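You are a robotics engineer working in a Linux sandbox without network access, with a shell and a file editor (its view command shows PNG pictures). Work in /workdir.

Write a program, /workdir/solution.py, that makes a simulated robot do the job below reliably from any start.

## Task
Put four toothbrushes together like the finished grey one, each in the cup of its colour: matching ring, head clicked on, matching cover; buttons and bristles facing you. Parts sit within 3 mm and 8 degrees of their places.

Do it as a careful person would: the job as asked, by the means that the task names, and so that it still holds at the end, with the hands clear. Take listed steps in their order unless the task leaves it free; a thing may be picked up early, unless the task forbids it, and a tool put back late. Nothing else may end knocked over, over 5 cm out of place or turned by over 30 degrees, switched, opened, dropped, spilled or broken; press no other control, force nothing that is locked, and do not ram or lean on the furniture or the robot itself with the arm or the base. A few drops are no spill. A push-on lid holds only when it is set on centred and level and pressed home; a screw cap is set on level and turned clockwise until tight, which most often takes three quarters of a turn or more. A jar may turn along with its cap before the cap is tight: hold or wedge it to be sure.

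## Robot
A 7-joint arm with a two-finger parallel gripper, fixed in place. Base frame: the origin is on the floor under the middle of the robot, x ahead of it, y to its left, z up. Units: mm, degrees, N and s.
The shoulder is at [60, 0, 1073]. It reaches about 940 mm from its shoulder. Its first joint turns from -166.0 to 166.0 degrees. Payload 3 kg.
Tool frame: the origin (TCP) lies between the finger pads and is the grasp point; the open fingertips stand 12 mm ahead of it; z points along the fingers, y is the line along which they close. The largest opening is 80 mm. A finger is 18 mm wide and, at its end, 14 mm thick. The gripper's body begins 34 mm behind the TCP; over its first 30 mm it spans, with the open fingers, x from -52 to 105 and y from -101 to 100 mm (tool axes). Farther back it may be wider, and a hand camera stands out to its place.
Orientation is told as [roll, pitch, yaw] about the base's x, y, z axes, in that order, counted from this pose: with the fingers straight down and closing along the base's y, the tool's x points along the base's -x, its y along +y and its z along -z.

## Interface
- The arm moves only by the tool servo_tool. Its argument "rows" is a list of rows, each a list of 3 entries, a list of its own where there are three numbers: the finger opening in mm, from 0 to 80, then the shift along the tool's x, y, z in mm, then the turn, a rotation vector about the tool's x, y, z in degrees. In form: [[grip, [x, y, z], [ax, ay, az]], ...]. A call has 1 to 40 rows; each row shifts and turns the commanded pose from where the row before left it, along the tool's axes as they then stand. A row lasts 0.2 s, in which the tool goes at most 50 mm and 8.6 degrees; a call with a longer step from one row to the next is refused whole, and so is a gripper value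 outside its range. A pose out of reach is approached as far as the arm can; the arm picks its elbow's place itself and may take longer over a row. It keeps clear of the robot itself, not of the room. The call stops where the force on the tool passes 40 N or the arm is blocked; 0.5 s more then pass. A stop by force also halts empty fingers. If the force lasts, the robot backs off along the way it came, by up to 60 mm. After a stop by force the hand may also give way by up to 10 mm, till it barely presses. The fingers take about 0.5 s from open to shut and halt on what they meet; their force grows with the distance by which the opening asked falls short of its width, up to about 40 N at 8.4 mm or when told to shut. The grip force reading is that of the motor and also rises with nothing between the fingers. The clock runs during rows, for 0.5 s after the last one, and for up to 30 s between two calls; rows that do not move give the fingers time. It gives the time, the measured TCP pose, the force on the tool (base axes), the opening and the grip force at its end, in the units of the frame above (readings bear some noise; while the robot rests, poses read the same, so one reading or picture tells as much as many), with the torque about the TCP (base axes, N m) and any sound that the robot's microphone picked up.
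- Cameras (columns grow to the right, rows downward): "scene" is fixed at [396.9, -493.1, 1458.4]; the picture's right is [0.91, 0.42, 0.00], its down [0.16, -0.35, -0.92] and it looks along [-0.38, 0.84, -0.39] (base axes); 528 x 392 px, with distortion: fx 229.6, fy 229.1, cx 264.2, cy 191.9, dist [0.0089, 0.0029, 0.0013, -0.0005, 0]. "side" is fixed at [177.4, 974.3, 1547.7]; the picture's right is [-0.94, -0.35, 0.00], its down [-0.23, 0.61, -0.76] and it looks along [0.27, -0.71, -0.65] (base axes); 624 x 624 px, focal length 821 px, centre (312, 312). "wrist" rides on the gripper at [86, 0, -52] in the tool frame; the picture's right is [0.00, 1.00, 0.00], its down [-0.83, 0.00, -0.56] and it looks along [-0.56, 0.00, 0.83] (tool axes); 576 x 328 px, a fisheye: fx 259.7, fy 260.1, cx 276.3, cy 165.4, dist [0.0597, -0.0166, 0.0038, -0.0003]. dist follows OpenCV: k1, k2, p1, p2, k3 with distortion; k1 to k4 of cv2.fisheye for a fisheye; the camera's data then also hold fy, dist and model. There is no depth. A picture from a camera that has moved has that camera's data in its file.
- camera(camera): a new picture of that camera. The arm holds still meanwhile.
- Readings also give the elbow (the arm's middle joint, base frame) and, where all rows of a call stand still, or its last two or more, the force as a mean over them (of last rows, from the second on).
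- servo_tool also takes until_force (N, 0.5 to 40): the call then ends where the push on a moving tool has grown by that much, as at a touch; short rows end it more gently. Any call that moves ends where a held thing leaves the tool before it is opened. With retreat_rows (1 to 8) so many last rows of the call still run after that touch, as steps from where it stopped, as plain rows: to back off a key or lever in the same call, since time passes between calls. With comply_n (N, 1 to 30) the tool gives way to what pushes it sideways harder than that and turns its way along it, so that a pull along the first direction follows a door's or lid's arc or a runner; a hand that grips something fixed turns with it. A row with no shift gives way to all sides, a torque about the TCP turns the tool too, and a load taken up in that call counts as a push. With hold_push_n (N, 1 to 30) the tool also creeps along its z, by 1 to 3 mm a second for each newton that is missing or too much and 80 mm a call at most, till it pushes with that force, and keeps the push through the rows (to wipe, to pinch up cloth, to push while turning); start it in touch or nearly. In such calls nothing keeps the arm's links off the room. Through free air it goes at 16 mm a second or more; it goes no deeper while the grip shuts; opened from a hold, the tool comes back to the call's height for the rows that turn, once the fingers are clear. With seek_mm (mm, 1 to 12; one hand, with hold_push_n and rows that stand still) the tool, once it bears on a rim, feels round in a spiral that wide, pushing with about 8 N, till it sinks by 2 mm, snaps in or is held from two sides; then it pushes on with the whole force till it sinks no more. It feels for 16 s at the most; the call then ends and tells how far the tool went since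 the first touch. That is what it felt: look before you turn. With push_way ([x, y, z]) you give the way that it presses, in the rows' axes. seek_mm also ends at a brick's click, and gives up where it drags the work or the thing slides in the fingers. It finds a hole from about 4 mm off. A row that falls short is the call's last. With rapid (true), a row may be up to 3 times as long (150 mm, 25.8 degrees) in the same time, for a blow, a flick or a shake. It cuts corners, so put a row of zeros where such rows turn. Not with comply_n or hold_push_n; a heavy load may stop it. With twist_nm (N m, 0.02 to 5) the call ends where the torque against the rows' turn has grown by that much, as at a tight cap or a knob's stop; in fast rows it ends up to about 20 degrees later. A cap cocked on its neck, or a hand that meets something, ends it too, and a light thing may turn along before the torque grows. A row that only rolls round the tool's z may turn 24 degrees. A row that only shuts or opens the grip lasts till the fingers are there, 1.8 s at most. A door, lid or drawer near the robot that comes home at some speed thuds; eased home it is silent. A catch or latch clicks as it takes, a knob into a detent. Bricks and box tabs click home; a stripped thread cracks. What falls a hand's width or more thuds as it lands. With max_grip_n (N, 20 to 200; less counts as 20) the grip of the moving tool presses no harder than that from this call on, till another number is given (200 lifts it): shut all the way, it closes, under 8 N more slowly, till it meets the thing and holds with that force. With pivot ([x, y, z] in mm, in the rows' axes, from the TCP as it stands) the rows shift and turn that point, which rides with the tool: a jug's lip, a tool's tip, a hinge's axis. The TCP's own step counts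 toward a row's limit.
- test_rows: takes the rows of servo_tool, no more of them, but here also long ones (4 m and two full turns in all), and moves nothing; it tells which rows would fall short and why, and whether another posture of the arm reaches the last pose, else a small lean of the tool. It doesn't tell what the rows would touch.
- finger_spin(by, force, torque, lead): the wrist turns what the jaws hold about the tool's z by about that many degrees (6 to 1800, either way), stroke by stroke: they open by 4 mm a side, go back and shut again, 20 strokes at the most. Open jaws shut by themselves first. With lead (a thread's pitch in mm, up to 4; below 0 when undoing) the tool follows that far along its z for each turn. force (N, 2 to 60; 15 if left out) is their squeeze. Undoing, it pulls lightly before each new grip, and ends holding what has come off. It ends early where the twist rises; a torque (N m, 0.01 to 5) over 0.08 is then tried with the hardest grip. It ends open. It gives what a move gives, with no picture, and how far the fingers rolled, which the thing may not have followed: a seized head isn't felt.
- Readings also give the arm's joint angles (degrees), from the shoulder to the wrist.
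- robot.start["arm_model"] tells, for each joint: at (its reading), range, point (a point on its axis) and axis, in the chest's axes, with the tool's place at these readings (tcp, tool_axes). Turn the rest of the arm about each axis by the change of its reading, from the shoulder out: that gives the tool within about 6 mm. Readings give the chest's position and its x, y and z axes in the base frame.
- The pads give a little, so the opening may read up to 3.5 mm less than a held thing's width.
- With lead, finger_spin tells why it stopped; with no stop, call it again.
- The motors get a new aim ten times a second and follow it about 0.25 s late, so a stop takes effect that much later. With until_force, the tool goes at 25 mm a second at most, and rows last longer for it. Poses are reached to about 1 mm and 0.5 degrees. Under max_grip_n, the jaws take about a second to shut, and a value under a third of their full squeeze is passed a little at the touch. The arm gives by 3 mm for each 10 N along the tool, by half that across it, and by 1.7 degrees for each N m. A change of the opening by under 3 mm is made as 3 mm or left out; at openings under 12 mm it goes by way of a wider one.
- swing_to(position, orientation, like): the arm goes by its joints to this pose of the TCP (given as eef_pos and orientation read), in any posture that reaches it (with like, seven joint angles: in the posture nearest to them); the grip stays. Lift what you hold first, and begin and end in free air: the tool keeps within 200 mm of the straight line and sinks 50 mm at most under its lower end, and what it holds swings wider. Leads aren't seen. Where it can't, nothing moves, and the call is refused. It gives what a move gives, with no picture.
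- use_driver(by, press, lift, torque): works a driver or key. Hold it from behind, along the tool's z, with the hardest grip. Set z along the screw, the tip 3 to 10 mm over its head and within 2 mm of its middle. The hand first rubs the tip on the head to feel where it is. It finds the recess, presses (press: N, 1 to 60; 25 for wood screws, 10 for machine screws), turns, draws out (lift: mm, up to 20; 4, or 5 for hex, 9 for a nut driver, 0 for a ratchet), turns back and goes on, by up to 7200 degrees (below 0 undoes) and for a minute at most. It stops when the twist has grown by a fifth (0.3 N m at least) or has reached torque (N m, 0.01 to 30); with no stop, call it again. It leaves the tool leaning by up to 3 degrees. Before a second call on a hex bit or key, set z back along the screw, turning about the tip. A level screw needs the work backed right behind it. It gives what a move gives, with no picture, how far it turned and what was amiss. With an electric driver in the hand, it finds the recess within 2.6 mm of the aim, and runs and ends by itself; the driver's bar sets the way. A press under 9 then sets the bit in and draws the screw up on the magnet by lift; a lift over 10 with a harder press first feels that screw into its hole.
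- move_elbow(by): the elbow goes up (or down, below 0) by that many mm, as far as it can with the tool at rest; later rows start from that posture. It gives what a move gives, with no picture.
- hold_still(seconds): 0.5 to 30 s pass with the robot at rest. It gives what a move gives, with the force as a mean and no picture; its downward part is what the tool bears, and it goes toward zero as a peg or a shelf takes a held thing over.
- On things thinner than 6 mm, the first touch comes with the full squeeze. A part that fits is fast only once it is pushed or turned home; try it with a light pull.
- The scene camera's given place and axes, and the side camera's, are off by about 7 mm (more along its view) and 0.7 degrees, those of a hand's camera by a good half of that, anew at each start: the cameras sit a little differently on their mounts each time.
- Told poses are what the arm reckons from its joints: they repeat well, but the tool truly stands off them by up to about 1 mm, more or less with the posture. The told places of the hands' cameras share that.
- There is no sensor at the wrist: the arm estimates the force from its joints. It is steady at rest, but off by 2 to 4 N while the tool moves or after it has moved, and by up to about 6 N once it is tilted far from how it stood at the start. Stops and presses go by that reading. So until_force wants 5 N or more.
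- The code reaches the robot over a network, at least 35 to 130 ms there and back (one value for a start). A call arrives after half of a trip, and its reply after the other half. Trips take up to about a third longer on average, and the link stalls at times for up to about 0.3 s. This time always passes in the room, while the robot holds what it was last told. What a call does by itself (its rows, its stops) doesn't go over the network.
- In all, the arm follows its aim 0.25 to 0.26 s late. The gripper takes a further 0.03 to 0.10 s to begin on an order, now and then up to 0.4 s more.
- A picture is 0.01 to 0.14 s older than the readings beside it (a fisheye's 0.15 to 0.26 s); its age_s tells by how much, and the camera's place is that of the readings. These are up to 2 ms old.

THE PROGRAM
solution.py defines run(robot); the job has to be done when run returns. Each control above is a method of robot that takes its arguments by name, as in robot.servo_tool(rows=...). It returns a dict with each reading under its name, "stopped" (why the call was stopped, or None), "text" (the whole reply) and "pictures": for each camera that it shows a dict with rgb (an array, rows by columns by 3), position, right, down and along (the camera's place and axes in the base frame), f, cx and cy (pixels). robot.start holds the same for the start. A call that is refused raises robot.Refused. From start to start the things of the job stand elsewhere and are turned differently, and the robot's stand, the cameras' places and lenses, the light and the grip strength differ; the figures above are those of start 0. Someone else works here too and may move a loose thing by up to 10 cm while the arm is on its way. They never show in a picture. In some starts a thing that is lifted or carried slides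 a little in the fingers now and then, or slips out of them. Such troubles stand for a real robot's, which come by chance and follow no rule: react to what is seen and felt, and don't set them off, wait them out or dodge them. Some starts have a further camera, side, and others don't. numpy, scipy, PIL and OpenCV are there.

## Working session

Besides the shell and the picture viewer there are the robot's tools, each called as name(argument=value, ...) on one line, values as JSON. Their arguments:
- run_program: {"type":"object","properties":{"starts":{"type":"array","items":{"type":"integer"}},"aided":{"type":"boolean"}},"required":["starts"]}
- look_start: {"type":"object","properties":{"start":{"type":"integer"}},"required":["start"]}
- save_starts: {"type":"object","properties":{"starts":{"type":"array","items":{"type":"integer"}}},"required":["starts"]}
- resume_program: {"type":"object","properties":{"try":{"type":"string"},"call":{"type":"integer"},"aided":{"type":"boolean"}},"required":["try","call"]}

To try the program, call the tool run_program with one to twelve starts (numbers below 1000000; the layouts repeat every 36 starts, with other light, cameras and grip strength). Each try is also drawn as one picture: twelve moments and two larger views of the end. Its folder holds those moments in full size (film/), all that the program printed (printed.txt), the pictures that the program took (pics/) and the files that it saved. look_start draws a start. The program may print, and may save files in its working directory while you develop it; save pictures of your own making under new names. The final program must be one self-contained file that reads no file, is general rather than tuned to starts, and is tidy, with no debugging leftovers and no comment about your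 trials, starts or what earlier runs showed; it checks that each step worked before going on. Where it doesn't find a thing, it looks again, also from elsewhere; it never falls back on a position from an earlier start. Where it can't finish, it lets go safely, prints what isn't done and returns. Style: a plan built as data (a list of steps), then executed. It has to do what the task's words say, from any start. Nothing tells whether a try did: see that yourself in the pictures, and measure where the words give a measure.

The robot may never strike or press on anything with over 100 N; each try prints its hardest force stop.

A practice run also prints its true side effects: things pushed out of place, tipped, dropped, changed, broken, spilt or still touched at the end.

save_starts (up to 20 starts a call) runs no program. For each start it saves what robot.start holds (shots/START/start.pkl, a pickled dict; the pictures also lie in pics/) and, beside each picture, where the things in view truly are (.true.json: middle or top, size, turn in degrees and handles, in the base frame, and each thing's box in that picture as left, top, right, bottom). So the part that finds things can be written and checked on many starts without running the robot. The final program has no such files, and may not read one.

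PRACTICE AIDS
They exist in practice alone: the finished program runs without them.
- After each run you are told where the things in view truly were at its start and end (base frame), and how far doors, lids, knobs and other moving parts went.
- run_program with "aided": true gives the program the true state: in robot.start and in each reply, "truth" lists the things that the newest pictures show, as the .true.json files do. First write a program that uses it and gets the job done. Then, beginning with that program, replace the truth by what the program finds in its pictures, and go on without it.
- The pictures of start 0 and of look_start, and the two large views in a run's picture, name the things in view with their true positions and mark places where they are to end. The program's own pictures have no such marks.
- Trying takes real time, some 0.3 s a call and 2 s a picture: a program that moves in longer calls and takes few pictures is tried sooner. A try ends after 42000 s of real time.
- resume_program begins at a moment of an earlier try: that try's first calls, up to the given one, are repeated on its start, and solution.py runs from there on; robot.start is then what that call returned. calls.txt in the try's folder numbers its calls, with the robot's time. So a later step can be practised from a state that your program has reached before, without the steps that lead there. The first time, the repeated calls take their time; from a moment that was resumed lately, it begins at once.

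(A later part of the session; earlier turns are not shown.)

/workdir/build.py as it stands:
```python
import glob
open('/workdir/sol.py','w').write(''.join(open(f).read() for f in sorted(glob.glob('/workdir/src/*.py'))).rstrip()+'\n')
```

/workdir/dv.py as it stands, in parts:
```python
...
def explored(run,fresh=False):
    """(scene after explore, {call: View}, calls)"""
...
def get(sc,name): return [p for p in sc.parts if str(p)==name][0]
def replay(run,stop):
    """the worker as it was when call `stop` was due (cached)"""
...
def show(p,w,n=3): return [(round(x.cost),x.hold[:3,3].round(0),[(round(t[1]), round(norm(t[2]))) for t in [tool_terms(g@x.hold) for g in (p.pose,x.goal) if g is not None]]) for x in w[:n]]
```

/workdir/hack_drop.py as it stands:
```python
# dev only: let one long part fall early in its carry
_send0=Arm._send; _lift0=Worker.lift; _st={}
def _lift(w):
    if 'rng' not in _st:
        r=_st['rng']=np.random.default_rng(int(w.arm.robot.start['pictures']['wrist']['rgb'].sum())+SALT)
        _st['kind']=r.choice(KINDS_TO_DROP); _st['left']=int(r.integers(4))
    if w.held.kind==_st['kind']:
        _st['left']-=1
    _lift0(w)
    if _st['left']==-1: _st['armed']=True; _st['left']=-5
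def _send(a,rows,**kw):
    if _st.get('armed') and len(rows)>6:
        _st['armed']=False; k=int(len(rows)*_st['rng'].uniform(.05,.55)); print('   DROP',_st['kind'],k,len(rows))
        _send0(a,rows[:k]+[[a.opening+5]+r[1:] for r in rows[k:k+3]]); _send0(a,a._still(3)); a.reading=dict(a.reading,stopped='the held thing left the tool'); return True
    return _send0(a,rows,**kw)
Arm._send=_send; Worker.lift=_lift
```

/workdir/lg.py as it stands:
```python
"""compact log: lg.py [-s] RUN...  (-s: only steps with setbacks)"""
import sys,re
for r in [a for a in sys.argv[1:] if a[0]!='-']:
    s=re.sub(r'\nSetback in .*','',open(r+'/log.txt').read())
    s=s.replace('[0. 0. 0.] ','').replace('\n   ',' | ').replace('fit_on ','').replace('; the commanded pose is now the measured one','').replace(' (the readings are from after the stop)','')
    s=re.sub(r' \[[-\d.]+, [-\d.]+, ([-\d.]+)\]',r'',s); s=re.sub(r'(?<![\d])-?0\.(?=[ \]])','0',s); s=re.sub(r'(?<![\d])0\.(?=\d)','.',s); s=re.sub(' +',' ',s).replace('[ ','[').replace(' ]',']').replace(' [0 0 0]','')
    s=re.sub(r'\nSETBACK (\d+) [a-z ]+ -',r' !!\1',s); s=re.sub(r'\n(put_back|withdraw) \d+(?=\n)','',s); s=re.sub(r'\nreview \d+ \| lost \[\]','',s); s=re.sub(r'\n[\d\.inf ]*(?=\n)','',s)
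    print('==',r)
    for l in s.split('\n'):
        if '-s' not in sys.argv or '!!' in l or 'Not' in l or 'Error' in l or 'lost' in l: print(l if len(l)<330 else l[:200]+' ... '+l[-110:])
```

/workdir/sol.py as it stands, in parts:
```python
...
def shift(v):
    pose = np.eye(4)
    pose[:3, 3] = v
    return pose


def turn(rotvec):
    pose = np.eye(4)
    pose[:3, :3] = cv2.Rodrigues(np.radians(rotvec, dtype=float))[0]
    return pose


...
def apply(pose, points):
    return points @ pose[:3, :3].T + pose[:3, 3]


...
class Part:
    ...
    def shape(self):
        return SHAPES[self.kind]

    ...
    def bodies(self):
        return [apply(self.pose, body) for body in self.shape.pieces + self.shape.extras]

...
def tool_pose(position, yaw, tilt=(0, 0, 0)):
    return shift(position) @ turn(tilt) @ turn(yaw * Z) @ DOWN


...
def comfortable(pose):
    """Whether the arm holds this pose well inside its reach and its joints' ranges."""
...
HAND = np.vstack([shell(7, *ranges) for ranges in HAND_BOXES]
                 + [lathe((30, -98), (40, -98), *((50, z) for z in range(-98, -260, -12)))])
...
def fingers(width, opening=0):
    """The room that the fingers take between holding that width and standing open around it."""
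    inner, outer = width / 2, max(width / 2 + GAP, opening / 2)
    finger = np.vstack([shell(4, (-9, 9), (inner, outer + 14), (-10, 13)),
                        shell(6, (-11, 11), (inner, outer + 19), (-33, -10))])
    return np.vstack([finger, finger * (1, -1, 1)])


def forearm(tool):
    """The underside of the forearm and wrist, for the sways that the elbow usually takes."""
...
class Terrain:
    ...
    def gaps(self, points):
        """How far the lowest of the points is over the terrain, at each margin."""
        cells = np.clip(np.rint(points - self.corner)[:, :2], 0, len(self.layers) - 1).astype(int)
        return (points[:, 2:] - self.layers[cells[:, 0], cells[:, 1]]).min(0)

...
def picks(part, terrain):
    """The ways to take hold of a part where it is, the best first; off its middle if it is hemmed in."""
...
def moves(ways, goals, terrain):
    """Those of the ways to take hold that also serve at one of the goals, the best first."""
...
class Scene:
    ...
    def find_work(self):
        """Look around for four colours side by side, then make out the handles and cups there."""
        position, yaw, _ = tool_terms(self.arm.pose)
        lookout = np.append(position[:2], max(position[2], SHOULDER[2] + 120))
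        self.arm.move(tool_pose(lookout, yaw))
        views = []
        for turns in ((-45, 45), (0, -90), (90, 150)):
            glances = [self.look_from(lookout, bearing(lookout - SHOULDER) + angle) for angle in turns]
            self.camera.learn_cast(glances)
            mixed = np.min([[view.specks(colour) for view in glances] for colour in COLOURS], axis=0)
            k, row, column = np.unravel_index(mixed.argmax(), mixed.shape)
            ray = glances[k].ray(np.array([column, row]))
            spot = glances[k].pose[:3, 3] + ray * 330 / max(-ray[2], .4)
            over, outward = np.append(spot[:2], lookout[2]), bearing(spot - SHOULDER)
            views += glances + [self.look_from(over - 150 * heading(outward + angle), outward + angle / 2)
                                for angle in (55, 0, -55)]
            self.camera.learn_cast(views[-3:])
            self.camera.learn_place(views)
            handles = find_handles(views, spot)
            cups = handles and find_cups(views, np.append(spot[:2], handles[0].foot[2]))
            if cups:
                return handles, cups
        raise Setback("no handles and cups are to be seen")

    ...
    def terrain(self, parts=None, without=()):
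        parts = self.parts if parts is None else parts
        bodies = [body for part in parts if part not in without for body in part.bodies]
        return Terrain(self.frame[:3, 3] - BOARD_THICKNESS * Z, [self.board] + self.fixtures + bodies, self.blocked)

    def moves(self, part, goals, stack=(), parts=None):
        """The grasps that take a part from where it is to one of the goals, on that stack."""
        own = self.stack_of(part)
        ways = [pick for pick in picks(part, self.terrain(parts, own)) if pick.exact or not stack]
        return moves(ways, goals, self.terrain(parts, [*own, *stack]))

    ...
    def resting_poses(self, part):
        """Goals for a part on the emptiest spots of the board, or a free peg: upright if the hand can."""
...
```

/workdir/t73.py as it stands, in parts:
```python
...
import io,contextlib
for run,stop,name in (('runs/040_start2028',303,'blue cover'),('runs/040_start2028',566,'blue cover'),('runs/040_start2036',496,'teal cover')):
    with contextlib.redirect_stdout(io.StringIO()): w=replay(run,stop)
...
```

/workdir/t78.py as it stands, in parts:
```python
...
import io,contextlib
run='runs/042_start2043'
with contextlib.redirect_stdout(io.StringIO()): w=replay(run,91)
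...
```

View /workdir/v/s.png

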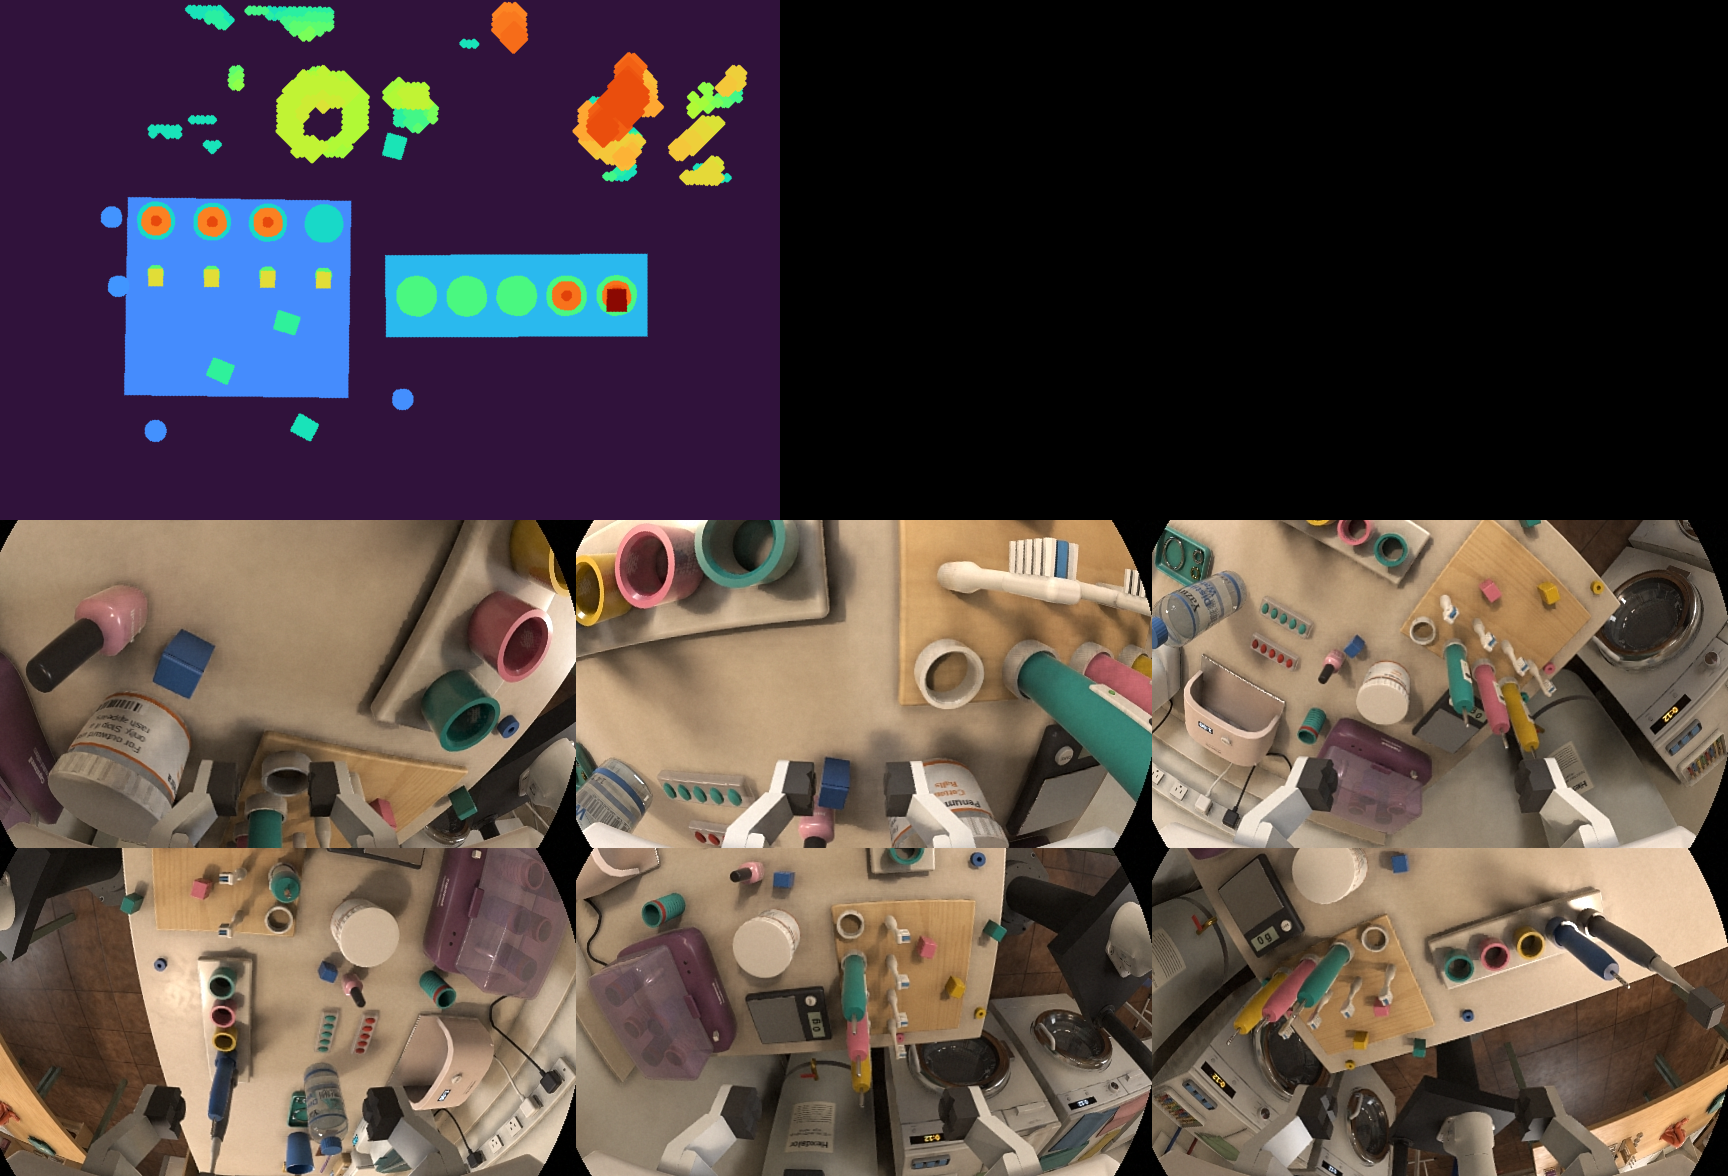

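```bash
cd /workdir && python tl.py runs/042_start2043 259 263 | cut -c1-200; cat > t79.py <<'E'
from dv import *
run='runs/042_start2043'
w=replay(run,91); sc=w.scene; p=get(sc,'blue cover')
for name,parts in (('now',sc.parts),('no handles',[q for q in sc.parts if q.kind not in('handle',)]),('no heads',[q for q in sc.parts if q.kind not in('handle','head')])):
    T=sc.terrain(parts,[p])
    for gap in (6,3):
        sol.GAP=gap; print(name,gap,show(p,picks(p,T)))
sol.GAP=6
T=sc.terrain(without=[p]); from collections import Counter
for yaw in range(0,360,15):
  out=[]
  for lean in range(-60,61,10):
    tool=tool_pose(p.centre+4*Z,yaw)@turn(lean*Y); f=fingers(np.ptp(p.bodies[0]@tool[:3,1]))
    out.append(('' if comfortable(tool) else 'R')+('' if T.gaps(apply(tool,f))[0]>-2.5 else 'f')+('' if T.gaps(apply(tool,HAND))[0]>1 else 'h')+('' if T.gaps(forearm(tool))[-2]>0 else 'a'))
  print(yaw,*[f'{o:4}' for o in out],sep='|')
E
python t79.py
```

```text
259 servo 9 6 t 524.9 [468.1, 512.6, 960.4] [0.2, -0.1, 44.0] F [-1.4, 0.3, 0.8] w 24.8 0.0  
260 servo 9 6 t 527.2 [468.4, 512.4, 935.8] [0.2, 0.0, 44.0] F [-1.0, 1.0, 0.6] w 24.8 0.1  
261 servo 4  t 528.1 [468.4, 512.4, 936.5] [0.2, 0.0, 44.0] F [-0.8, 1.3, -1.1] w 19.8 4.2 stopped in row 1: the force on the tool passed its limit at 40 N (the readings are from after the stop); the 
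262 servo 4  t 529.5 [468.4, 512.4, 936.5] [0.2, 0.0, 44.0] F [-0.7, 0.6, -0.8] w 12.1 29.2  
263 servo 9  t 531.9 [468.3, 512.1, 986.7] [0.2, 0.0, 44.0] F [-0.2, 0.5, -0.4] w 12.1 29.0  
now 6 []
now 3 []
no handles 6 []
no handles 3 []
no heads 6 []
no heads 3 []
0|Rfh |fha |fha |fha |fha |fha |Rfha|Rfh |Rfh |Rfh |Rfh |Rfha|Rfha
15|Rfh |Rfha|fha |fha |fha |fha |Rfha|Rfh |Rfh |Rfh |Rfh |Rfha|Rfha
30|Rh  |Rha |Rha |fha |fha |fha |Rfha|Rfh |Rfh |Rfh |Rfh |Rfh |Rfha
45|Rfha|Rfha|Rfha|fha |fha |fha |Rfha|Rfh |Rfh |Rfha|Rfha|Rfha|Rfha
60|Rfh |Rfh |fha |fha |fha |fha |Rfha|Rfha|Rfha|Rfha|Rfha|Rfha|Rfha
75|fh  |fh  |fh  |fa  |fa  |fha |Rfha|Rfha|Rfha|Rfha|Rfha|Rfha|Rfha
90|fh  |fh  |fh  |fh  |fha |fha |Rfha|Rfha|Rfha|Rfha|Rfha|Rfha|Rfha
105|fh  |fh  |fh  |fh  |fh  |fh  |Rfha|Rfha|Rfha|Rfha|Rfha|Rfha|Rfha
120|Rfh |Rfh |fh  |fh  |fh  |fh  |Rfha|Rfha|Rfha|Rfha|Rfha|Rfha|Rfha
135|Rfha|Rfh |Rfh |Rfh |Rfh |Rfh |Rfha|fha |fha |fha |fha |Rfha|Rfha
150|Rfha|Rfh |Rfh |Rfh |Rfh |Rfh |Rfha|fha |fha |fha |fha |fha |fha 
165|Rfha|Rfha|Rfh |Rfh |Rfh |Rfh |Rfha|fha |fha |fha |fha |fha |fha 
180|Rfha|Rfha|Rfh |Rfh |Rfh |Rfh |Rfha|fha |fha |fha |fha |fha |fh  
195|Rfha|Rfha|Rfh |Rfh |Rfh |Rfh |Rfha|fha |fha |fha |fha |Rfha|Rfh 
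210|Rfha|Rfh |Rfh |Rfh |Rfh |Rfh |Rfha|fha |fha |fha |Rha |Rha |Rh  
225|Rfha|Rfha|Rfha|Rfha|Rfh |Rfh |Rfha|fha |Rfha|Rfha|Rfha|Rfha|Rfha
240|Rfha|Rfha|Rfha|Rfha|Rfha|Rfha|Rfha|Rfha|Rfha|Rfa |Rfa |Rfh |Rfh 
255|Rfha|Rfha|Rfha|Rfha|Rfha|Rfha|Rfha|Rfha|Rfa |Rfa |Rf  |Rfh |Rfh 
270|Rfha|Rfha|Rfha|Rfha|Rfha|Rfha|Rfha|Rfha|Rfha|Rfh |Rfh |Rfh |Rfh 
285|Rfha|Rfha|Rfha|Rfha|Rfha|Rfha|Rfha|Rfh |Rfh |Rfh |Rfh |Rfh |Rfh 
300|Rfha|Rfha|Rfha|Rfha|Rfha|Rfha|Rfha|fh  |fh  |fh  |fh  |Rfh |Rfh 
315|Rfha|Rfha|Rfha|fha |fha |fha |Rfha|Rfh |Rfh |Rfh |Rfh |Rfh |Rfha
330|Rfha|Rfha|fha |fha |fha |fha |Rfha|Rfh |Rfh |Rfh |Rfh |Rfh |Rfha
345|Rfha|fha |fha |fha |fha |fha |Rfha|Rfh |Rfh |Rfh |Rfh |Rfha|Rfha
```

```bash
cd /workdir && (echo "SALT=7; KINDS_TO_DROP=['handle']"; cat hack_drop.py) > hack.py && cp -r src bak/src042
```

```text
(no output)
```

run_program(starts=[2029,2031,2034,2038,2046,2047,2048,2049], aided=true)

```text
start 2029: the program ran to its end; ended at 2254 s after 1268 calls; force stops 0; side effects: tb ring yellow on the floor; picture: runs/043_start2029/film.png
truly, at the start (base frame, mm): toothbrush handle middle [504.0, 485.0, 950.0], turned -44.0 degrees; marker ring middle [380.0, 377.0, 872.0], turned -179.0 degrees; bristle cover middle [441.0, 333.0, 882.0], turned 27.0 degrees; toothbrush handle middle [463.0, 524.0, 950.0], turned -44.0 degrees; marker ring middle [302.0, 400.0, 864.0], turned 128.0 degrees; bristle cover middle [405.0, 299.0, 874.0], turned -42.0 degrees; toothbrush handle middle [423.0, 562.0, 950.0], turned -44.0 degrees; marker ring middle [545.0, 383.0, 864.0], turned -47.0 degrees; bristle cover middle [468.0, 278.0, 874.0], turned 17.0 degrees; toothbrush handle middle [544.0, 446.0, 950.0], turned -44.0 degrees;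 marker ring middle [543.0, 222.0, 864.0], turned 156.0 degrees; bristle cover middle [623.0, 365.0, 874.0], turned 129.0 degrees; brush head middle [385.0, 523.0, 910.0], turned -44.0 degrees; brush head middle [426.0, 484.0, 910.0], turned -44.0 degrees; brush head middle [466.0, 445.0, 910.0], turned -44.0 degrees; brush head middle [507.0, 407.0, 910.0], turned -44.0 degrees
truly, at the end (base frame, mm): toothbrush handle middle [546.0, 414.0, 894.0], turned -163.0 degrees; marker ring middle [380.0, 377.0, 872.0], turned -179.0 degrees; bristle cover middle [440.0, 334.0, 882.0], turned 27.0 degrees; toothbrush handle middle [598.0, 280.0, 958.0], turned -43.0 degrees; marker ring middle [598.0, 280.0, 1015.0], turned 83.0 degrees; bristle cover middle [595.0, 277.0, 1092.0], turned 135.0 degrees; toothbrush handle middle [633.0, 245.0, 958.0], turned -44.0 degrees; marker ring middle [-38.0, -2409.0, 9.0], turned 146.0 degrees; bristle cover middle [468.0, 278.0, 874.0], turned 17.0 degrees; toothbrush handle middle [668.0, 208.0, 958.0], turned -45.0 degrees; marker ring middle [669.0, 208.0, 1015.0], turned 96.0 degrees; bristle cover middle [665.0, 206.0, 1092.0], turned -45.0 degrees; brush head middle [385.0, 523.0, 910.0], turned -45.0 degrees; brush head middle [428.0, 484.0, 910.0], turned 12.0 degrees; brush head middle [596.0, 278.0, 1062.0], turned -44.0 degrees; brush head middle [667.0, 206.0, 1062.0], turned -45.0 degrees

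start 2031: the program ran to its end; ended at 1086 s after 541 calls; force stops 0; side effects: none; picture: runs/043_start2031/film.png
truly, at the start (base frame, mm): toothbrush handle middle [585.0, 548.0, 950.0], turned -44.0 degrees; marker ring middle [613.0, 240.0, 864.0], turned -113.0 degrees; bristle cover middle [690.0, 435.0, 874.0], turned -141.0 degrees; toothbrush handle middle [545.0, 587.0, 950.0], turned -44.0 degrees; marker ring middle [395.0, 441.0, 864.0], turned -23.0 degrees; bristle cover middle [487.0, 498.0, 882.0], turned -50.0 degrees; toothbrush handle middle [505.0, 626.0, 950.0], turned -44.0 degrees; marker ring middle [416.0, 579.0, 870.0], turned 79.0 degrees; bristle cover middle [579.0, 301.0, 874.0], turned -97.0 degrees; toothbrush handle middle [626.0, 510.0, 950.0], turned -44.0 degrees; marker ring middle [528.0, 321.0, 864.0], turned 126.0 degrees; bristle cover middle [390.0, 531.0, 882.0], turned 161.0 degrees; brush head middle [467.0, 587.0, 910.0], turned -44.0 degrees; brush head middle [507.0, 548.0, 910.0], turned -44.0 degrees; brush head middle [548.0, 509.0, 910.0], turned -44.0 degrees; brush head middle [588.0, 470.0, 910.0], turned -44.0 degrees
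truly, at the end (base frame, mm): toothbrush handle middle [632.0, 385.0, 958.0], turned -44.0 degrees; marker ring middle [632.0, 384.0, 1015.0], turned -83.0 degrees; bristle cover middle [629.0, 383.0, 1092.0], turned -45.0 degrees; toothbrush handle middle [669.0, 350.0, 958.0], turned -45.0 degrees; marker ring middle [668.0, 350.0, 1015.0], turned -30.0 degrees; bristle cover middle [665.0, 347.0, 1092.0], turned -45.0 degrees; toothbrush handle middle [703.0, 314.0, 958.0], turned -45.0 degrees; marker ring middle [703.0, 314.0, 1015.0], turned 28.0 degrees; bristle cover middle [701.0, 311.0, 1092.0], turned -45.0 degrees; toothbrush handle middle [738.0, 279.0, 958.0], turned -44.0 degrees; marker ring middle [738.0, 279.0, 1015.0], turned -161.0 degrees; bristle cover middle [735.0, 276.0, 1092.0], turned -45.0 degrees; brush head middle [630.0, 383.0, 1062.0], turned -45.0 degrees; brush head middle [667.0, 348.0, 1062.0], turned -45.0 degrees; brush head middle [702.0, 312.0, 1062.0], turned -45.0 degrees; brush head middle [737.0, 277.0, 1062.0], turned -45.0 degrees

start 2034: the program ran to its end; ended at 1288 s after 721 calls; force stops 0; side effects: none; picture: runs/043_start2034/film.png
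truly, at the start (base frame, mm): toothbrush handle middle [467.0, 506.0, 950.0], turned -45.0 degrees; marker ring middle [518.0, 511.0, 864.0], turned -145.0 degrees; bristle cover middle [301.0, 453.0, 882.0], turned -50.0 degrees; toothbrush handle middle [428.0, 545.0, 950.0], turned -45.0 degrees; marker ring middle [407.0, 440.0, 872.0], turned -44.0 degrees; bristle cover middle [314.0, 373.0, 874.0], turned -110.0 degrees; toothbrush handle middle [388.0, 585.0, 950.0], turned -45.0 degrees; marker ring middle [484.0, 280.0, 864.0], turned 142.0 degrees; bristle cover middle [516.0, 226.0, 874.0], turned -177.0 degrees; toothbrush handle middle [507.0, 466.0, 950.0], turned -45.0 degrees; marker ring middle [456.0, 380.0, 872.0], turned -106.0 degrees; bristle cover middle [288.0, 542.0, 874.0], turned 167.0 degrees; brush head middle [350.0, 546.0, 910.0], turned -45.0 degrees; brush head middle [389.0, 507.0, 910.0], turned -45.0 degrees; brush head middle [429.0, 467.0, 910.0], turned -45.0 degrees; brush head middle [468.0, 427.0, 910.0], turned -45.0 degrees
truly, at the end (base frame, mm): toothbrush handle middle [649.0, 460.0, 871.0], turned 51.0 degrees; marker ring middle [518.0, 511.0, 864.0], turned -145.0 degrees; bristle cover middle [301.0, 453.0, 882.0], turned -50.0 degrees; toothbrush handle middle [562.0, 315.0, 958.0], turned -47.0 degrees; marker ring middle [562.0, 316.0, 1015.0], turned -171.0 degrees; bristle cover middle [559.0, 312.0, 1092.0], turned -45.0 degrees; toothbrush handle middle [598.0, 279.0, 958.0], turned -45.0 degrees; marker ring middle [597.0, 280.0, 1015.0], turned 172.0 degrees; bristle cover middle [595.0, 277.0, 1092.0], turned -45.0 degrees; toothbrush handle middle [633.0, 243.0, 958.0], turned -45.0 degrees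; marker ring middle [632.0, 243.0, 1015.0], turned 29.0 degrees; bristle cover middle [630.0, 240.0, 1092.0], turned -45.0 degrees; brush head middle [350.0, 546.0, 910.0], turned -45.0 degrees; brush head middle [560.0, 314.0, 1062.0], turned -45.0 degrees; brush head middle [596.0, 277.0, 1062.0], turned -45.0 degrees; brush head middle [631.0, 241.0, 1062.0], turned -45.0 degrees

start 2038: the program ran to its end; ended at 888 s after 468 calls; force stops 0; side effects: none; picture: runs/043_start2038/film.png
truly, at the start (base frame, mm): toothbrush handle middle [432.0, 470.0, 950.0], turned -45.0 degrees; marker ring middle [255.0, 358.0, 864.0], turned 10.0 degrees; bristle cover middle [301.0, 322.0, 874.0], turned 19.0 degrees; toothbrush handle middle [392.0, 510.0, 950.0], turned -45.0 degrees; marker ring middle [344.0, 390.0, 872.0], turned 102.0 degrees; bristle cover middle [561.0, 388.0, 874.0], turned 15.0 degrees; toothbrush handle middle [353.0, 549.0, 950.0], turned -45.0 degrees; marker ring middle [272.0, 483.0, 872.0], turned 163.0 degrees; bristle cover middle [465.0, 210.0, 874.0], turned -137.0 degrees; toothbrush handle middle [472.0, 431.0, 950.0], turned -45.0 degrees; marker ring middle [192.0, 443.0, 864.0], turned 95.0 degrees; bristle cover middle [429.0, 273.0, 874.0], turned 7.0 degrees; brush head middle [314.0, 511.0, 910.0], turned -45.0 degrees; brush head middle [354.0, 471.0, 910.0], turned -45.0 degrees; brush head middle [394.0, 432.0, 910.0], turned -45.0 degrees; brush head middle [433.0, 392.0, 910.0], turned -45.0 degrees
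truly, at the end (base frame, mm): toothbrush handle middle [492.0, 315.0, 958.0], turned -45.0 degrees; marker ring middle [492.0, 315.0, 1015.0], turned 55.0 degrees; bristle cover middle [489.0, 311.0, 1092.0], turned 136.0 degrees; toothbrush handle middle [526.0, 279.0, 958.0], turned -45.0 degrees; marker ring middle [527.0, 279.0, 1015.0], turned 117.0 degrees; bristle cover middle [524.0, 276.0, 1092.0], turned -45.0 degrees; toothbrush handle middle [563.0, 244.0, 958.0], turned -45.0 degrees; marker ring middle [562.0, 244.0, 1015.0], turned 159.0 degrees; bristle cover middle [560.0, 242.0, 1092.0], turned -45.0 degrees; toothbrush handle middle [597.0, 208.0, 958.0], turned -49.0 degrees; marker ring middle [598.0, 209.0, 1015.0], turned 148.0 degrees; bristle cover middle [595.0, 206.0, 1092.0], turned -45.0 degrees; brush head middle [490.0, 313.0, 1062.0], turned -45.0 degrees; brush head middle [524.0, 277.0, 1062.0], turned -45.0 degrees; brush head middle [561.0, 242.0, 1062.0], turned -45.0 degrees; brush head middle [596.0, 207.0, 1062.0], turned -45.0 degrees

start 2046: the program ran to its end; ended at 962 s after 485 calls; force stops 0; side effects: none; picture: runs/043_start2046/film.png
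truly, at the start (base frame, mm): toothbrush handle middle [503.0, 470.0, 950.0], turned -45.0 degrees; marker ring middle [356.0, 331.0, 864.0], turned 32.0 degrees; bristle cover middle [438.0, 378.0, 882.0], turned -165.0 degrees; toothbrush handle middle [463.0, 510.0, 950.0], turned -45.0 degrees; marker ring middle [454.0, 318.0, 872.0], turned -174.0 degrees; bristle cover middle [377.0, 375.0, 882.0], turned 175.0 degrees; toothbrush handle middle [423.0, 550.0, 950.0], turned -45.0 degrees; marker ring middle [316.0, 499.0, 864.0], turned 25.0 degrees; bristle cover middle [284.0, 421.0, 874.0], turned -136.0 degrees; toothbrush handle middle [542.0, 431.0, 950.0], turned -45.0 degrees; marker ring middle [650.0, 345.0, 864.0], turned -5.0 degrees; bristle cover middle [377.0, 558.0, 874.0], turned 41.0 degrees; brush head middle [385.0, 511.0, 910.0], turned -45.0 degrees; brush head middle [424.0, 471.0, 910.0], turned -45.0 degrees; brush head middle [464.0, 432.0, 910.0], turned -45.0 degrees; brush head middle [504.0, 392.0, 910.0], turned -45.0 degrees
truly, at the end (base frame, mm): toothbrush handle middle [562.0, 314.0, 958.0], turned -45.0 degrees; marker ring middle [562.0, 315.0, 1015.0], turned 60.0 degrees; bristle cover middle [560.0, 311.0, 1092.0], turned -45.0 degrees; toothbrush handle middle [598.0, 280.0, 958.0], turned -45.0 degrees; marker ring middle [598.0, 281.0, 1015.0], turned -145.0 degrees; bristle cover middle [595.0, 276.0, 1092.0], turned -45.0 degrees; toothbrush handle middle [633.0, 244.0, 958.0], turned -45.0 degrees; marker ring middle [634.0, 245.0, 1015.0], turned -119.0 degrees; bristle cover middle [631.0, 241.0, 1092.0], turned -45.0 degrees; toothbrush handle middle [668.0, 209.0, 958.0], turned -45.0 degrees;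 marker ring middle [669.0, 210.0, 1015.0], turned 21.0 degrees; bristle cover middle [665.0, 207.0, 1092.0], turned -45.0 degrees; brush head middle [560.0, 312.0, 1062.0], turned -44.0 degrees; brush head middle [596.0, 278.0, 1062.0], turned -45.0 degrees; brush head middle [631.0, 242.0, 1062.0], turned -45.0 degrees; brush head middle [666.0, 208.0, 1062.0], turned -45.0 degrees

start 2047: the program ran to its end; ended at 2096 s after 1012 calls; force stops 0; side effects: none; picture: runs/043_start2047/film.png
truly, at the start (base frame, mm): toothbrush handle middle [467.0, 576.0, 950.0], turned -45.0 degrees; marker ring middle [520.0, 309.0, 864.0], turned -46.0 degrees; bristle cover middle [374.0, 472.0, 882.0], turned -5.0 degrees; toothbrush handle middle [428.0, 616.0, 950.0], turned -45.0 degrees; marker ring middle [307.0, 628.0, 864.0], turned -105.0 degrees; bristle cover middle [426.0, 485.0, 882.0], turned -168.0 degrees; toothbrush handle middle [388.0, 655.0, 950.0], turned -45.0 degrees; marker ring middle [475.0, 332.0, 864.0], turned 171.0 degrees; bristle cover middle [388.0, 377.0, 874.0], turned -82.0 degrees; toothbrush handle middle [507.0, 537.0, 950.0], turned -45.0 degrees; marker ring middle [363.0, 554.0, 872.0], turned 97.0 degrees; bristle cover middle [266.0, 508.0, 874.0], turned -153.0 degrees; brush head middle [350.0, 617.0, 910.0], turned -45.0 degrees; brush head middle [389.0, 577.0, 910.0], turned -45.0 degrees; brush head middle [429.0, 538.0, 910.0], turned -45.0 degrees; brush head middle [468.0, 498.0, 910.0], turned -45.0 degrees
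truly, at the end (base frame, mm): toothbrush handle middle [527.0, 420.0, 958.0], turned -45.0 degrees; marker ring middle [527.0, 421.0, 1015.0], turned -22.0 degrees; bristle cover middle [524.0, 418.0, 1092.0], turned -45.0 degrees; toothbrush handle middle [562.0, 385.0, 958.0], turned -45.0 degrees; marker ring middle [561.0, 384.0, 1015.0], turned -173.0 degrees; bristle cover middle [559.0, 383.0, 1092.0], turned -45.0 degrees; toothbrush handle middle [598.0, 350.0, 958.0], turned -45.0 degrees; marker ring middle [598.0, 351.0, 1015.0], turned -113.0 degrees; bristle cover middle [595.0, 347.0, 1092.0], turned -45.0 degrees; toothbrush handle middle [633.0, 315.0, 958.0], turned -45.0 degrees; marker ring middle [633.0, 314.0, 1015.0], turned 69.0 degrees; bristle cover middle [630.0, 312.0, 1092.0], turned 135.0 degrees; brush head middle [525.0, 418.0, 1062.0], turned -45.0 degrees; brush head middle [560.0, 383.0, 1062.0], turned -45.0 degrees; brush head middle [596.0, 348.0, 1062.0], turned -45.0 degrees; brush head middle [631.0, 313.0, 1062.0], turned -45.0 degrees

start 2048: the program ran to its end; ended at 1093 s after 643 calls; force stops 0; side effects: tb handle yellow on the floor; picture: runs/043_start2048/film.png
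truly, at the start (base frame, mm): toothbrush handle middle [538.0, 577.0, 950.0], turned -45.0 degrees; marker ring middle [451.0, 535.0, 872.0], turned -36.0 degrees; bristle cover middle [312.0, 519.0, 874.0], turned 11.0 degrees; toothbrush handle middle [498.0, 616.0, 950.0], turned -45.0 degrees; marker ring middle [470.0, 373.0, 864.0], turned 54.0 degrees; bristle cover middle [346.0, 570.0, 882.0], turned -112.0 degrees; toothbrush handle middle [459.0, 656.0, 950.0], turned -45.0 degrees; marker ring middle [391.0, 437.0, 864.0], turned 29.0 degrees; bristle cover middle [650.0, 502.0, 874.0], turned -36.0 degrees; toothbrush handle middle [577.0, 537.0, 950.0], turned -45.0 degrees; marker ring middle [493.0, 483.0, 872.0], turned 114.0 degrees; bristle cover middle [528.0, 366.0, 874.0], turned 100.0 degrees; brush head middle [420.0, 617.0, 910.0], turned -45.0 degrees; brush head middle [460.0, 578.0, 910.0], turned -45.0 degrees; brush head middle [499.0, 538.0, 910.0], turned -45.0 degrees; brush head middle [539.0, 498.0, 910.0], turned -45.0 degrees
truly, at the end (base frame, mm): toothbrush handle middle [597.0, 421.0, 958.0], turned -46.0 degrees; marker ring middle [598.0, 421.0, 1015.0], turned 25.0 degrees; bristle cover middle [593.0, 419.0, 1092.0], turned -45.0 degrees; toothbrush handle middle [632.0, 386.0, 958.0], turned -45.0 degrees; marker ring middle [632.0, 386.0, 1015.0], turned 84.0 degrees; bristle cover middle [629.0, 383.0, 1092.0], turned 135.0 degrees; toothbrush handle middle [233.0, 818.0, 12.0], turned -27.0 degrees; marker ring middle [391.0, 437.0, 864.0], turned 29.0 degrees; bristle cover middle [463.0, 448.0, 882.0], turned -30.0 degrees; toothbrush handle middle [703.0, 315.0, 958.0], turned -45.0 degrees; marker ring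 middle [704.0, 315.0, 1015.0], turned -22.0 degrees; bristle cover middle [700.0, 312.0, 1092.0], turned 135.0 degrees; brush head middle [403.0, 572.0, 876.0], turned -28.0 degrees; brush head middle [595.0, 419.0, 1062.0], turned -45.0 degrees; brush head middle [630.0, 384.0, 1062.0], turned -45.0 degrees; brush head middle [701.0, 313.0, 1062.0], turned -45.0 degrees

start 2049: the program ran to its end; ended at 1520 s after 916 calls; force stops 0; side effects: none; picture: runs/043_start2049/film.png
truly, at the start (base frame, mm): toothbrush handle middle [538.0, 577.0, 950.0], turned -45.0 degrees; marker ring middle [688.0, 482.0, 864.0], turned 141.0 degrees; bristle cover middle [491.0, 342.0, 874.0], turned 55.0 degrees; toothbrush handle middle [498.0, 616.0, 950.0], turned -45.0 degrees; marker ring middle [491.0, 480.0, 872.0], turned -5.0 degrees; bristle cover middle [423.0, 482.0, 882.0], turned 42.0 degrees; toothbrush handle middle [459.0, 656.0, 950.0], turned -45.0 degrees; marker ring middle [585.0, 320.0, 864.0], turned -78.0 degrees; bristle cover middle [380.0, 542.0, 882.0], turned -43.0 degrees; toothbrush handle middle [577.0, 537.0, 950.0], turned -45.0 degrees; marker ring middle [311.0, 519.0, 864.0], turned -158.0 degrees; bristle cover middle [348.0, 480.0, 874.0], turned -160.0 degrees; brush head middle [420.0, 617.0, 910.0], turned -45.0 degrees; brush head middle [460.0, 578.0, 910.0], turned -45.0 degrees; brush head middle [499.0, 538.0, 910.0], turned -45.0 degrees; brush head middle [539.0, 498.0, 910.0], turned -45.0 degrees
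truly, at the end (base frame, mm): toothbrush handle middle [597.0, 422.0, 958.0], turned -45.0 degrees; marker ring middle [761.0, 465.0, 864.0], turned -114.0 degrees; bristle cover middle [491.0, 342.0, 874.0], turned 55.0 degrees; toothbrush handle middle [632.0, 386.0, 958.0], turned -45.0 degrees; marker ring middle [633.0, 386.0, 1015.0], turned -120.0 degrees; bristle cover middle [630.0, 383.0, 1092.0], turned 135.0 degrees; toothbrush handle middle [668.0, 350.0, 958.0], turned -45.0 degrees; marker ring middle [668.0, 351.0, 1015.0], turned -27.0 degrees; bristle cover middle [665.0, 348.0, 1092.0], turned -45.0 degrees; toothbrush handle middle [730.0, 479.0, 872.0], turned 20.0 degrees; marker ring middle [311.0, 519.0, 864.0], turned -158.0 degrees; bristle cover middle [348.0, 480.0, 874.0], turned -160.0 degrees; brush head middle [420.0, 617.0, 910.0], turned -45.0 degrees; brush head middle [631.0, 384.0, 1062.0], turned -45.0 degrees; brush head middle [666.0, 349.0, 1062.0], turned -45.0 degrees; brush head middle [539.0, 498.0, 910.0], turned -45.0 degrees
```

```bash
cd /workdir && for r in runs/043_start*; do python lg.py $r | grep -E "^==|!!|lost|set_aside|Not|Error|inf" | cut -c1-210; done
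```

```text
== runs/043_start2029
set_aside yellow ring 39 | grasp 27 16 [(140, 20), (80, 20)] | w 18.1
set_aside blue cover 73 | grasp 5 16 [(39, 0), (60, 0)] | w 17.8 !!84 the arm fell short (stopped in row 6: the held thing left the tool)
set_aside blue cover 115 | grasp 115 23 [(132, 25), (90, 25)] | w 20.4
pink handle pink 170 | grasp 26 116 [(121, 40), (120, 40)] | w 24.1 | DROP handle 5 23 !!182 the arm fell short (the held thing left the tool)
review 183 | lost ['pink cover', 'yellow ring']
set_aside pink handle 213 | grasp 31 85 [(204, 36), (90, 55)] | w 24.4 | short 1.0
pha:27 bhe:8 tha:26 pri:9 tri:9 phe:6 the:6 pco:11 bco:28@8 tco:6 yri:inf 
teal handle teal 310 | grasp 26 116 [(121, 40), (120, 40)] | w 23.7 !!319 the arm fell short (stopped in row 9: the held thing left the tool)
set_aside teal handle 350 !!350 there is no room to grasp it
set_aside teal handle 379 !!379 there is no room to grasp it
set_aside teal handle 408 !!408 there is no room to grasp it
review 408 | elbow 71 45 | lost []
set_aside teal handle 438 !!438 there is no room to grasp it
review 438 | elbow 74 53 | lost []
set_aside teal handle 468 !!468 there is no room to grasp it
review 468 | elbow 85 50 | lost []
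set_aside teal handle 498 !!498 there is no room to grasp it
review 498 | elbow 77 42 | lost []
set_aside teal handle 528 !!528 there is no room to grasp it
set_aside teal handle 557 !!557 there is no room to grasp it
review 557 | elbow 87 55 | lost []
set_aside teal handle 587 !!587 there is no room to grasp it
review 587 | elbow 76 57 | lost []
set_aside teal handle 617 !!617 there is no room to grasp it
review 617 | elbow 87 60 | lost []
set_aside teal handle 647 !!647 there is no room to grasp it
review 647 | elbow 87 58 | lost []
pri:9 phe:6 pco:14 bco:34@3 yri:inf 
set_aside blue cover 733 | grasp 80 16 [(90, 10), (150, 10)] | w 20.4
blue cover blue 757 !!757 there is no room to grasp it
bco:31@0 yri:inf 
set_aside blue cover 786 | elbow 73 37 !!796 it is not where it was
review 796 | lost ['blue cover']
bco:41@0 yri:inf 
set_aside blue cover 825 | grasp 87 14 [(66, 20), (30, 20)] | w 28.9
blue cover blue 846 !!846 there is no room to grasp it
bco:34@0 yri:inf 
set_aside blue cover 875 | grasp 78 14 [(30, 10), (60, 10)] | w 28.5 | grasp 29 16 [(150, 50), (90, 27)] | w 20.7
yri:inf 
yri:inf 
review 995 | elbow 73 42 | lost []
yri:inf 
yri:inf 
review 1054 | elbow 77 52 | lost []
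yri:inf 
review 1084 | elbow 77 49 | lost []
yri:inf 
review 1114 | elbow 77 42 | lost ['yellow ring']
yri:inf 
yri:inf 
review 1173 | elbow 87 58 | lost []
yri:inf 
review 1203 | elbow 78 57 | lost []
yri:inf 
review 1233 | elbow 90 53 | lost []
Not done: the yellow brush lacks its ring, head, cover.
Not done: the teal brush lacks its handle, ring, head, cover.
== runs/043_start2031
blue handle blue 39 | grasp 42 134 [(1, 10), (0, 10)] | w 21.6 | slid 4.3 | DROP handle 1 11 !!54 it slid in the fingers
blue handle blue 83 | grasp 42 134 [(1, 10), (0, 10)] | w 21.6 | slid 4.3 !!96 it slid in the fingers
set_aside teal cover 142 | elbow 81 43 !!148 it is not where it was
review 148 | lost ['teal cover']
set_aside teal cover 177 | grasp 33 16 [(210, 20), (200, 20)] | w 20.6
set_aside yellow ring 245 | elbow 73 47 | grasp 23 13 [(138, 10), (49, 3)] | w 18.0
pink ring pink 325 | grasp 8 14 [(60, 0), (90, 0)] | w 18.1 !!336 the arm fell short (stopped in row 8: the held thing left the tool)
== runs/043_start2034
teal handle teal 145 | grasp 26 116 [(120, 40), (120, 40)] | w 24.0 | DROP handle 4 11 !!157 the arm fell short (the held thing left the tool)
set_aside teal handle 205 | grasp 181 126 [(137, 2), (120, 0)] !!217 something is in the way of the fingers
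set_aside teal handle 246 | grasp 205 126 [(137, 2), (120, 0)] !!258 something is in the way of the fingers
set_aside teal handle 287 | grasp 230 126 [(137, 2), (120, 0)] !!299 something is in the way of the fingers
set_aside teal handle 328 | grasp 256 126 [(137, 3), (120, 5)] !!340 something is in the way of the fingers
review 340 | elbow 74 39 | lost []
set_aside teal handle 370 | grasp 281 126 [(137, 2), (120, 0)] !!382 something is in the way of the fingers
set_aside teal handle 411 | grasp 306 126 [(137, 1), (120, 0)] !!423 something is in the way of the fingers
set_aside teal handle 452 | grasp 331 126 [(137, 3), (120, 5)] !!464 something is in the way of the fingers
review 464 | elbow 74 40 | lost []
yhe:6 bco:17 phe:6 yco:11 pco:9 tha:inf 
tha:inf 
tha:inf 
tha:inf 
review 684 | elbow 72 38 | lost []
Not done: the teal brush lacks its handle, ring, head, cover.
== runs/043_start2038
set_aside pink cover 40 | grasp 15 16 [(105, 10), (60, 10)] | w 17.6
blue handle blue 57 | grasp 43 134 [(0, 10), (0, 10)] | w 21.4 | DROP handle 7 15 !!69 the arm fell short (the held thing left the tool)
set_aside blue handle 100 | grasp 48 106 [(61, 28), (90, 65)] | w 24.1 | short 1.3
review 122 | elbow 73 48 | lost []
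== runs/043_start2046
teal handle teal 147 | grasp 26 116 [(120, 40), (120, 40)] | w 23.8 | DROP handle 3 11 !!159 the arm fell short (the held thing left the tool)
set_aside teal handle 300 | grasp 134 40 [(86, 6), (120, 6)] | w 24.6
set_aside teal handle 349 | grasp 35 85 [(120, 26), (150, 65)] | w 23.2 | short -.3
== runs/043_start2047
blue handle blue 39 | grasp 43 134 [(0, 10), (0, 10)] | w 21.6 | slid 4.5 !!52 it slid in the fingers
blue handle blue 81 | grasp 43 134 [(0, 10), (0, 10)] | w 21.6 | DROP handle 0 15 !!93 the arm fell short (the held thing left the tool)
blue ring blue 158 | grasp 33 16 [(208, 30), (60, 30)] | w 17.1 !!169 the arm fell short (stopped in row 3: the held thing left the tool)
set_aside blue ring 200 | grasp 161 0 [(46, 10), (100, 10)] | w 17.1
blue ring blue 221 !!221 there is no room to grasp it
set_aside blue ring 250 | grasp 86 5 [(99, 14), (90, 14)] | w 17.7 | hold .84 .05 [0 -.2 3.7] [0 .2 0]
blue ring blue 271 !!271 there is no room to grasp it
set_aside blue ring 300 | grasp 79 5 [(89, 11), (179, 11)] | w 17.7 | grasp 77 5 [(178, 1), (1, 1)] | w 17.1 | grasp 80 5 [(-1, 5), (179, 5)] | w 17.1
blue ring blue 369 !!378 there is no room to grasp it
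set_aside blue ring 407 | grasp 78 5 [(0, 1), (181, 1)] | w 17.1 | grasp 80 5 [(179, 1), (-1, 1)] | w 17.1 | grasp 78 5 [(-3, 1), (181, 1)] | w 17.1 | hold .47 .1 [0 0 5.8]
blue ring blue 479 !!488 there is no room to grasp it
set_aside blue ring 517 | grasp 77 5 [(179, 1), (-1, 1)] | w 17.1 | grasp 77 5 [(178, 1), (1, 1)] | w 17.4 | grasp 81 5 [(179, 11), (-1, 11)] | w 17.1
pink handle pink 610 | grasp 26 116 [(135, 40), (135, 40)] | w 24.3 | slid 3.9 !!623 it slid in the fingers
yellow cover yellow 827 | grasp 10 23 [(98, 0), (135, 0)] | w .0 !!835 the fingers closed to 0 mm
review 835 | lost ['yellow cover']
teal cover teal 920 | grasp 7 16 [(-6, 0), (135, 0)] | w 20.7 !!931 the arm fell short (stopped in row 10: the held thing left the tool)
set_aside teal cover 962 | grasp 50 23 [(37, 30), (90, 47)] | w 20.1
== runs/043_start2048
set_aside yellow cover 58 | grasp 18 23 [(54, 10), (60, 10)] | w 17.6
yellow handle yellow 75 | grasp 27 116 [(150, 40), (150, 40)] | w 23.7 | DROP handle 4 27 !!87 the arm fell short (the held thing left the tool)
review 88 | lost ['white head']
bri:26 pha:26 bhe:8 tha:26 pri:9 bco:10 tri:19 phe:6 the:6 pco:6 tco:10 yha:inf 
yha:inf 
yha:inf 
yha:inf 
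yha:inf 
yha:inf 
yha:inf 
yha:inf 
yha:inf 
yha:inf 
yha:inf 
Not done: the yellow brush lacks its handle, ring, head, cover.
== runs/043_start2049
blue handle blue 39 | grasp 43 134 [(0, 10), (0, 10)] | w 21.4 | DROP handle 7 15 !!51 the arm fell short (the held thing left the tool)
review 52 | lost ['teal ring']
yha:26 pha:27 yri:9 tha:26 pri:21 yhe:6 phe:6 yco:5 pco:6 bha:inf 
bha:inf 
bha:inf 
bha:inf 
bha:inf 
bha:inf 
bha:inf 
bha:inf 
bha:inf 
bha:inf 
bha:inf 
tri:inf 
tri:inf 
tri:inf 
tri:inf 
tri:inf 
tri:inf 
tri:inf 
tri:inf 
tri:inf 
tri:inf 
tri:inf 
tri:inf 
Not done: the blue brush lacks its handle, ring, head, cover.
Not done: the teal brush lacks its ring, head, cover.
```

```bash
cd /workdir && rm -f hack.py; ls runs/0{24,25,26,27,28,29,38,40,42,43}_*/log.txt 2>/dev/null | wc -l; for k in handle ring head cover; do echo $k $(cat runs/0{24,25,26,27,28,29,38,40,42,43}_*/log.txt | grep -E "^SETBACK.*$k.*(stopped in row [0-9]+: the held|slipped out)" | wc -l); done; grep -E "SETBACK.*handle.*(stopped in row [0-9]+: the held|slipped out|slid in)" runs/0{24,25,26,27,28,29,38,40,42,43}_*/log.txt | cut -c6-120
cat > t80.py <<'E'
from dv import *
sc,V,C=explored('runs/040_start2034'); del V,C
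rng=np.random.default_rng(0)
ring=get(sc,'blue ring'); cov=get(sc,'blue cover'); sc.loose=[p for p in sc.loose if p.kind in('head',)]
mid=sc.board.mean(0)-sc.frame[:3,1]*45
for p,h,side in ((ring,9.5,X),(cov,10.4,X),(cov,8.75,Y)):
    sc.loose.append(p); out=[]
    for a in range(0,360,30):
        p.pose=shift(mid+(h+rng.uniform(-1.5,1.5))*Z)@turn(a*Z)@turn(90*side)@shift(-p.shape.size[2]/2*Z)
        m=sc.moves(p,sc.resting_poses(p)); out.append((round(m[0].cost),round(np.degrees(np.arccos(min(1,m[0].goal[2,2]))))) if m else None)
    print(p,out); sc.loose.remove(p)
E
python t80.py
```

```text
87
handle 2
ring 3
head 2
cover 14
024_start15/log.txt:SETBACK 49 fit on blue handle - the arm fell short (stopped in row 9: the held thing left the t
043_start2029/log.txt:SETBACK 319 fit on teal handle - the arm fell short (stopped in row 9: the held thing left th
043_start2031/log.txt:SETBACK 54 fit on blue handle - it slid in the fingers
043_start2031/log.txt:SETBACK 96 fit on blue handle - it slid in the fingers
043_start2047/log.txt:SETBACK 52 fit on blue handle - it slid in the fingers
043_start2047/log.txt:SETBACK 623 fit on pink handle - it slid in the fingers
blue ring [(79, 90), (124, 90), (124, 90), (81, 90), (74, 90), (74, 90), (80, 90), (117, 90), (117, 90), (27, 35), (25, 35), (73, 90)]
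blue cover [(41, 13), (84, 90), (86, 90), (114, 90), (76, 90), (76, 90), (90, 90), (73, 90), (72, 90), (34, 13), (30, 13), (37, 13)]
blue cover [(119, 90), (77, 90), (76, 90), (113, 90), (78, 90), (77, 90), (34, 13), (31, 13), (38, 13), (42, 13), (94, 90), (94, 90)]
```

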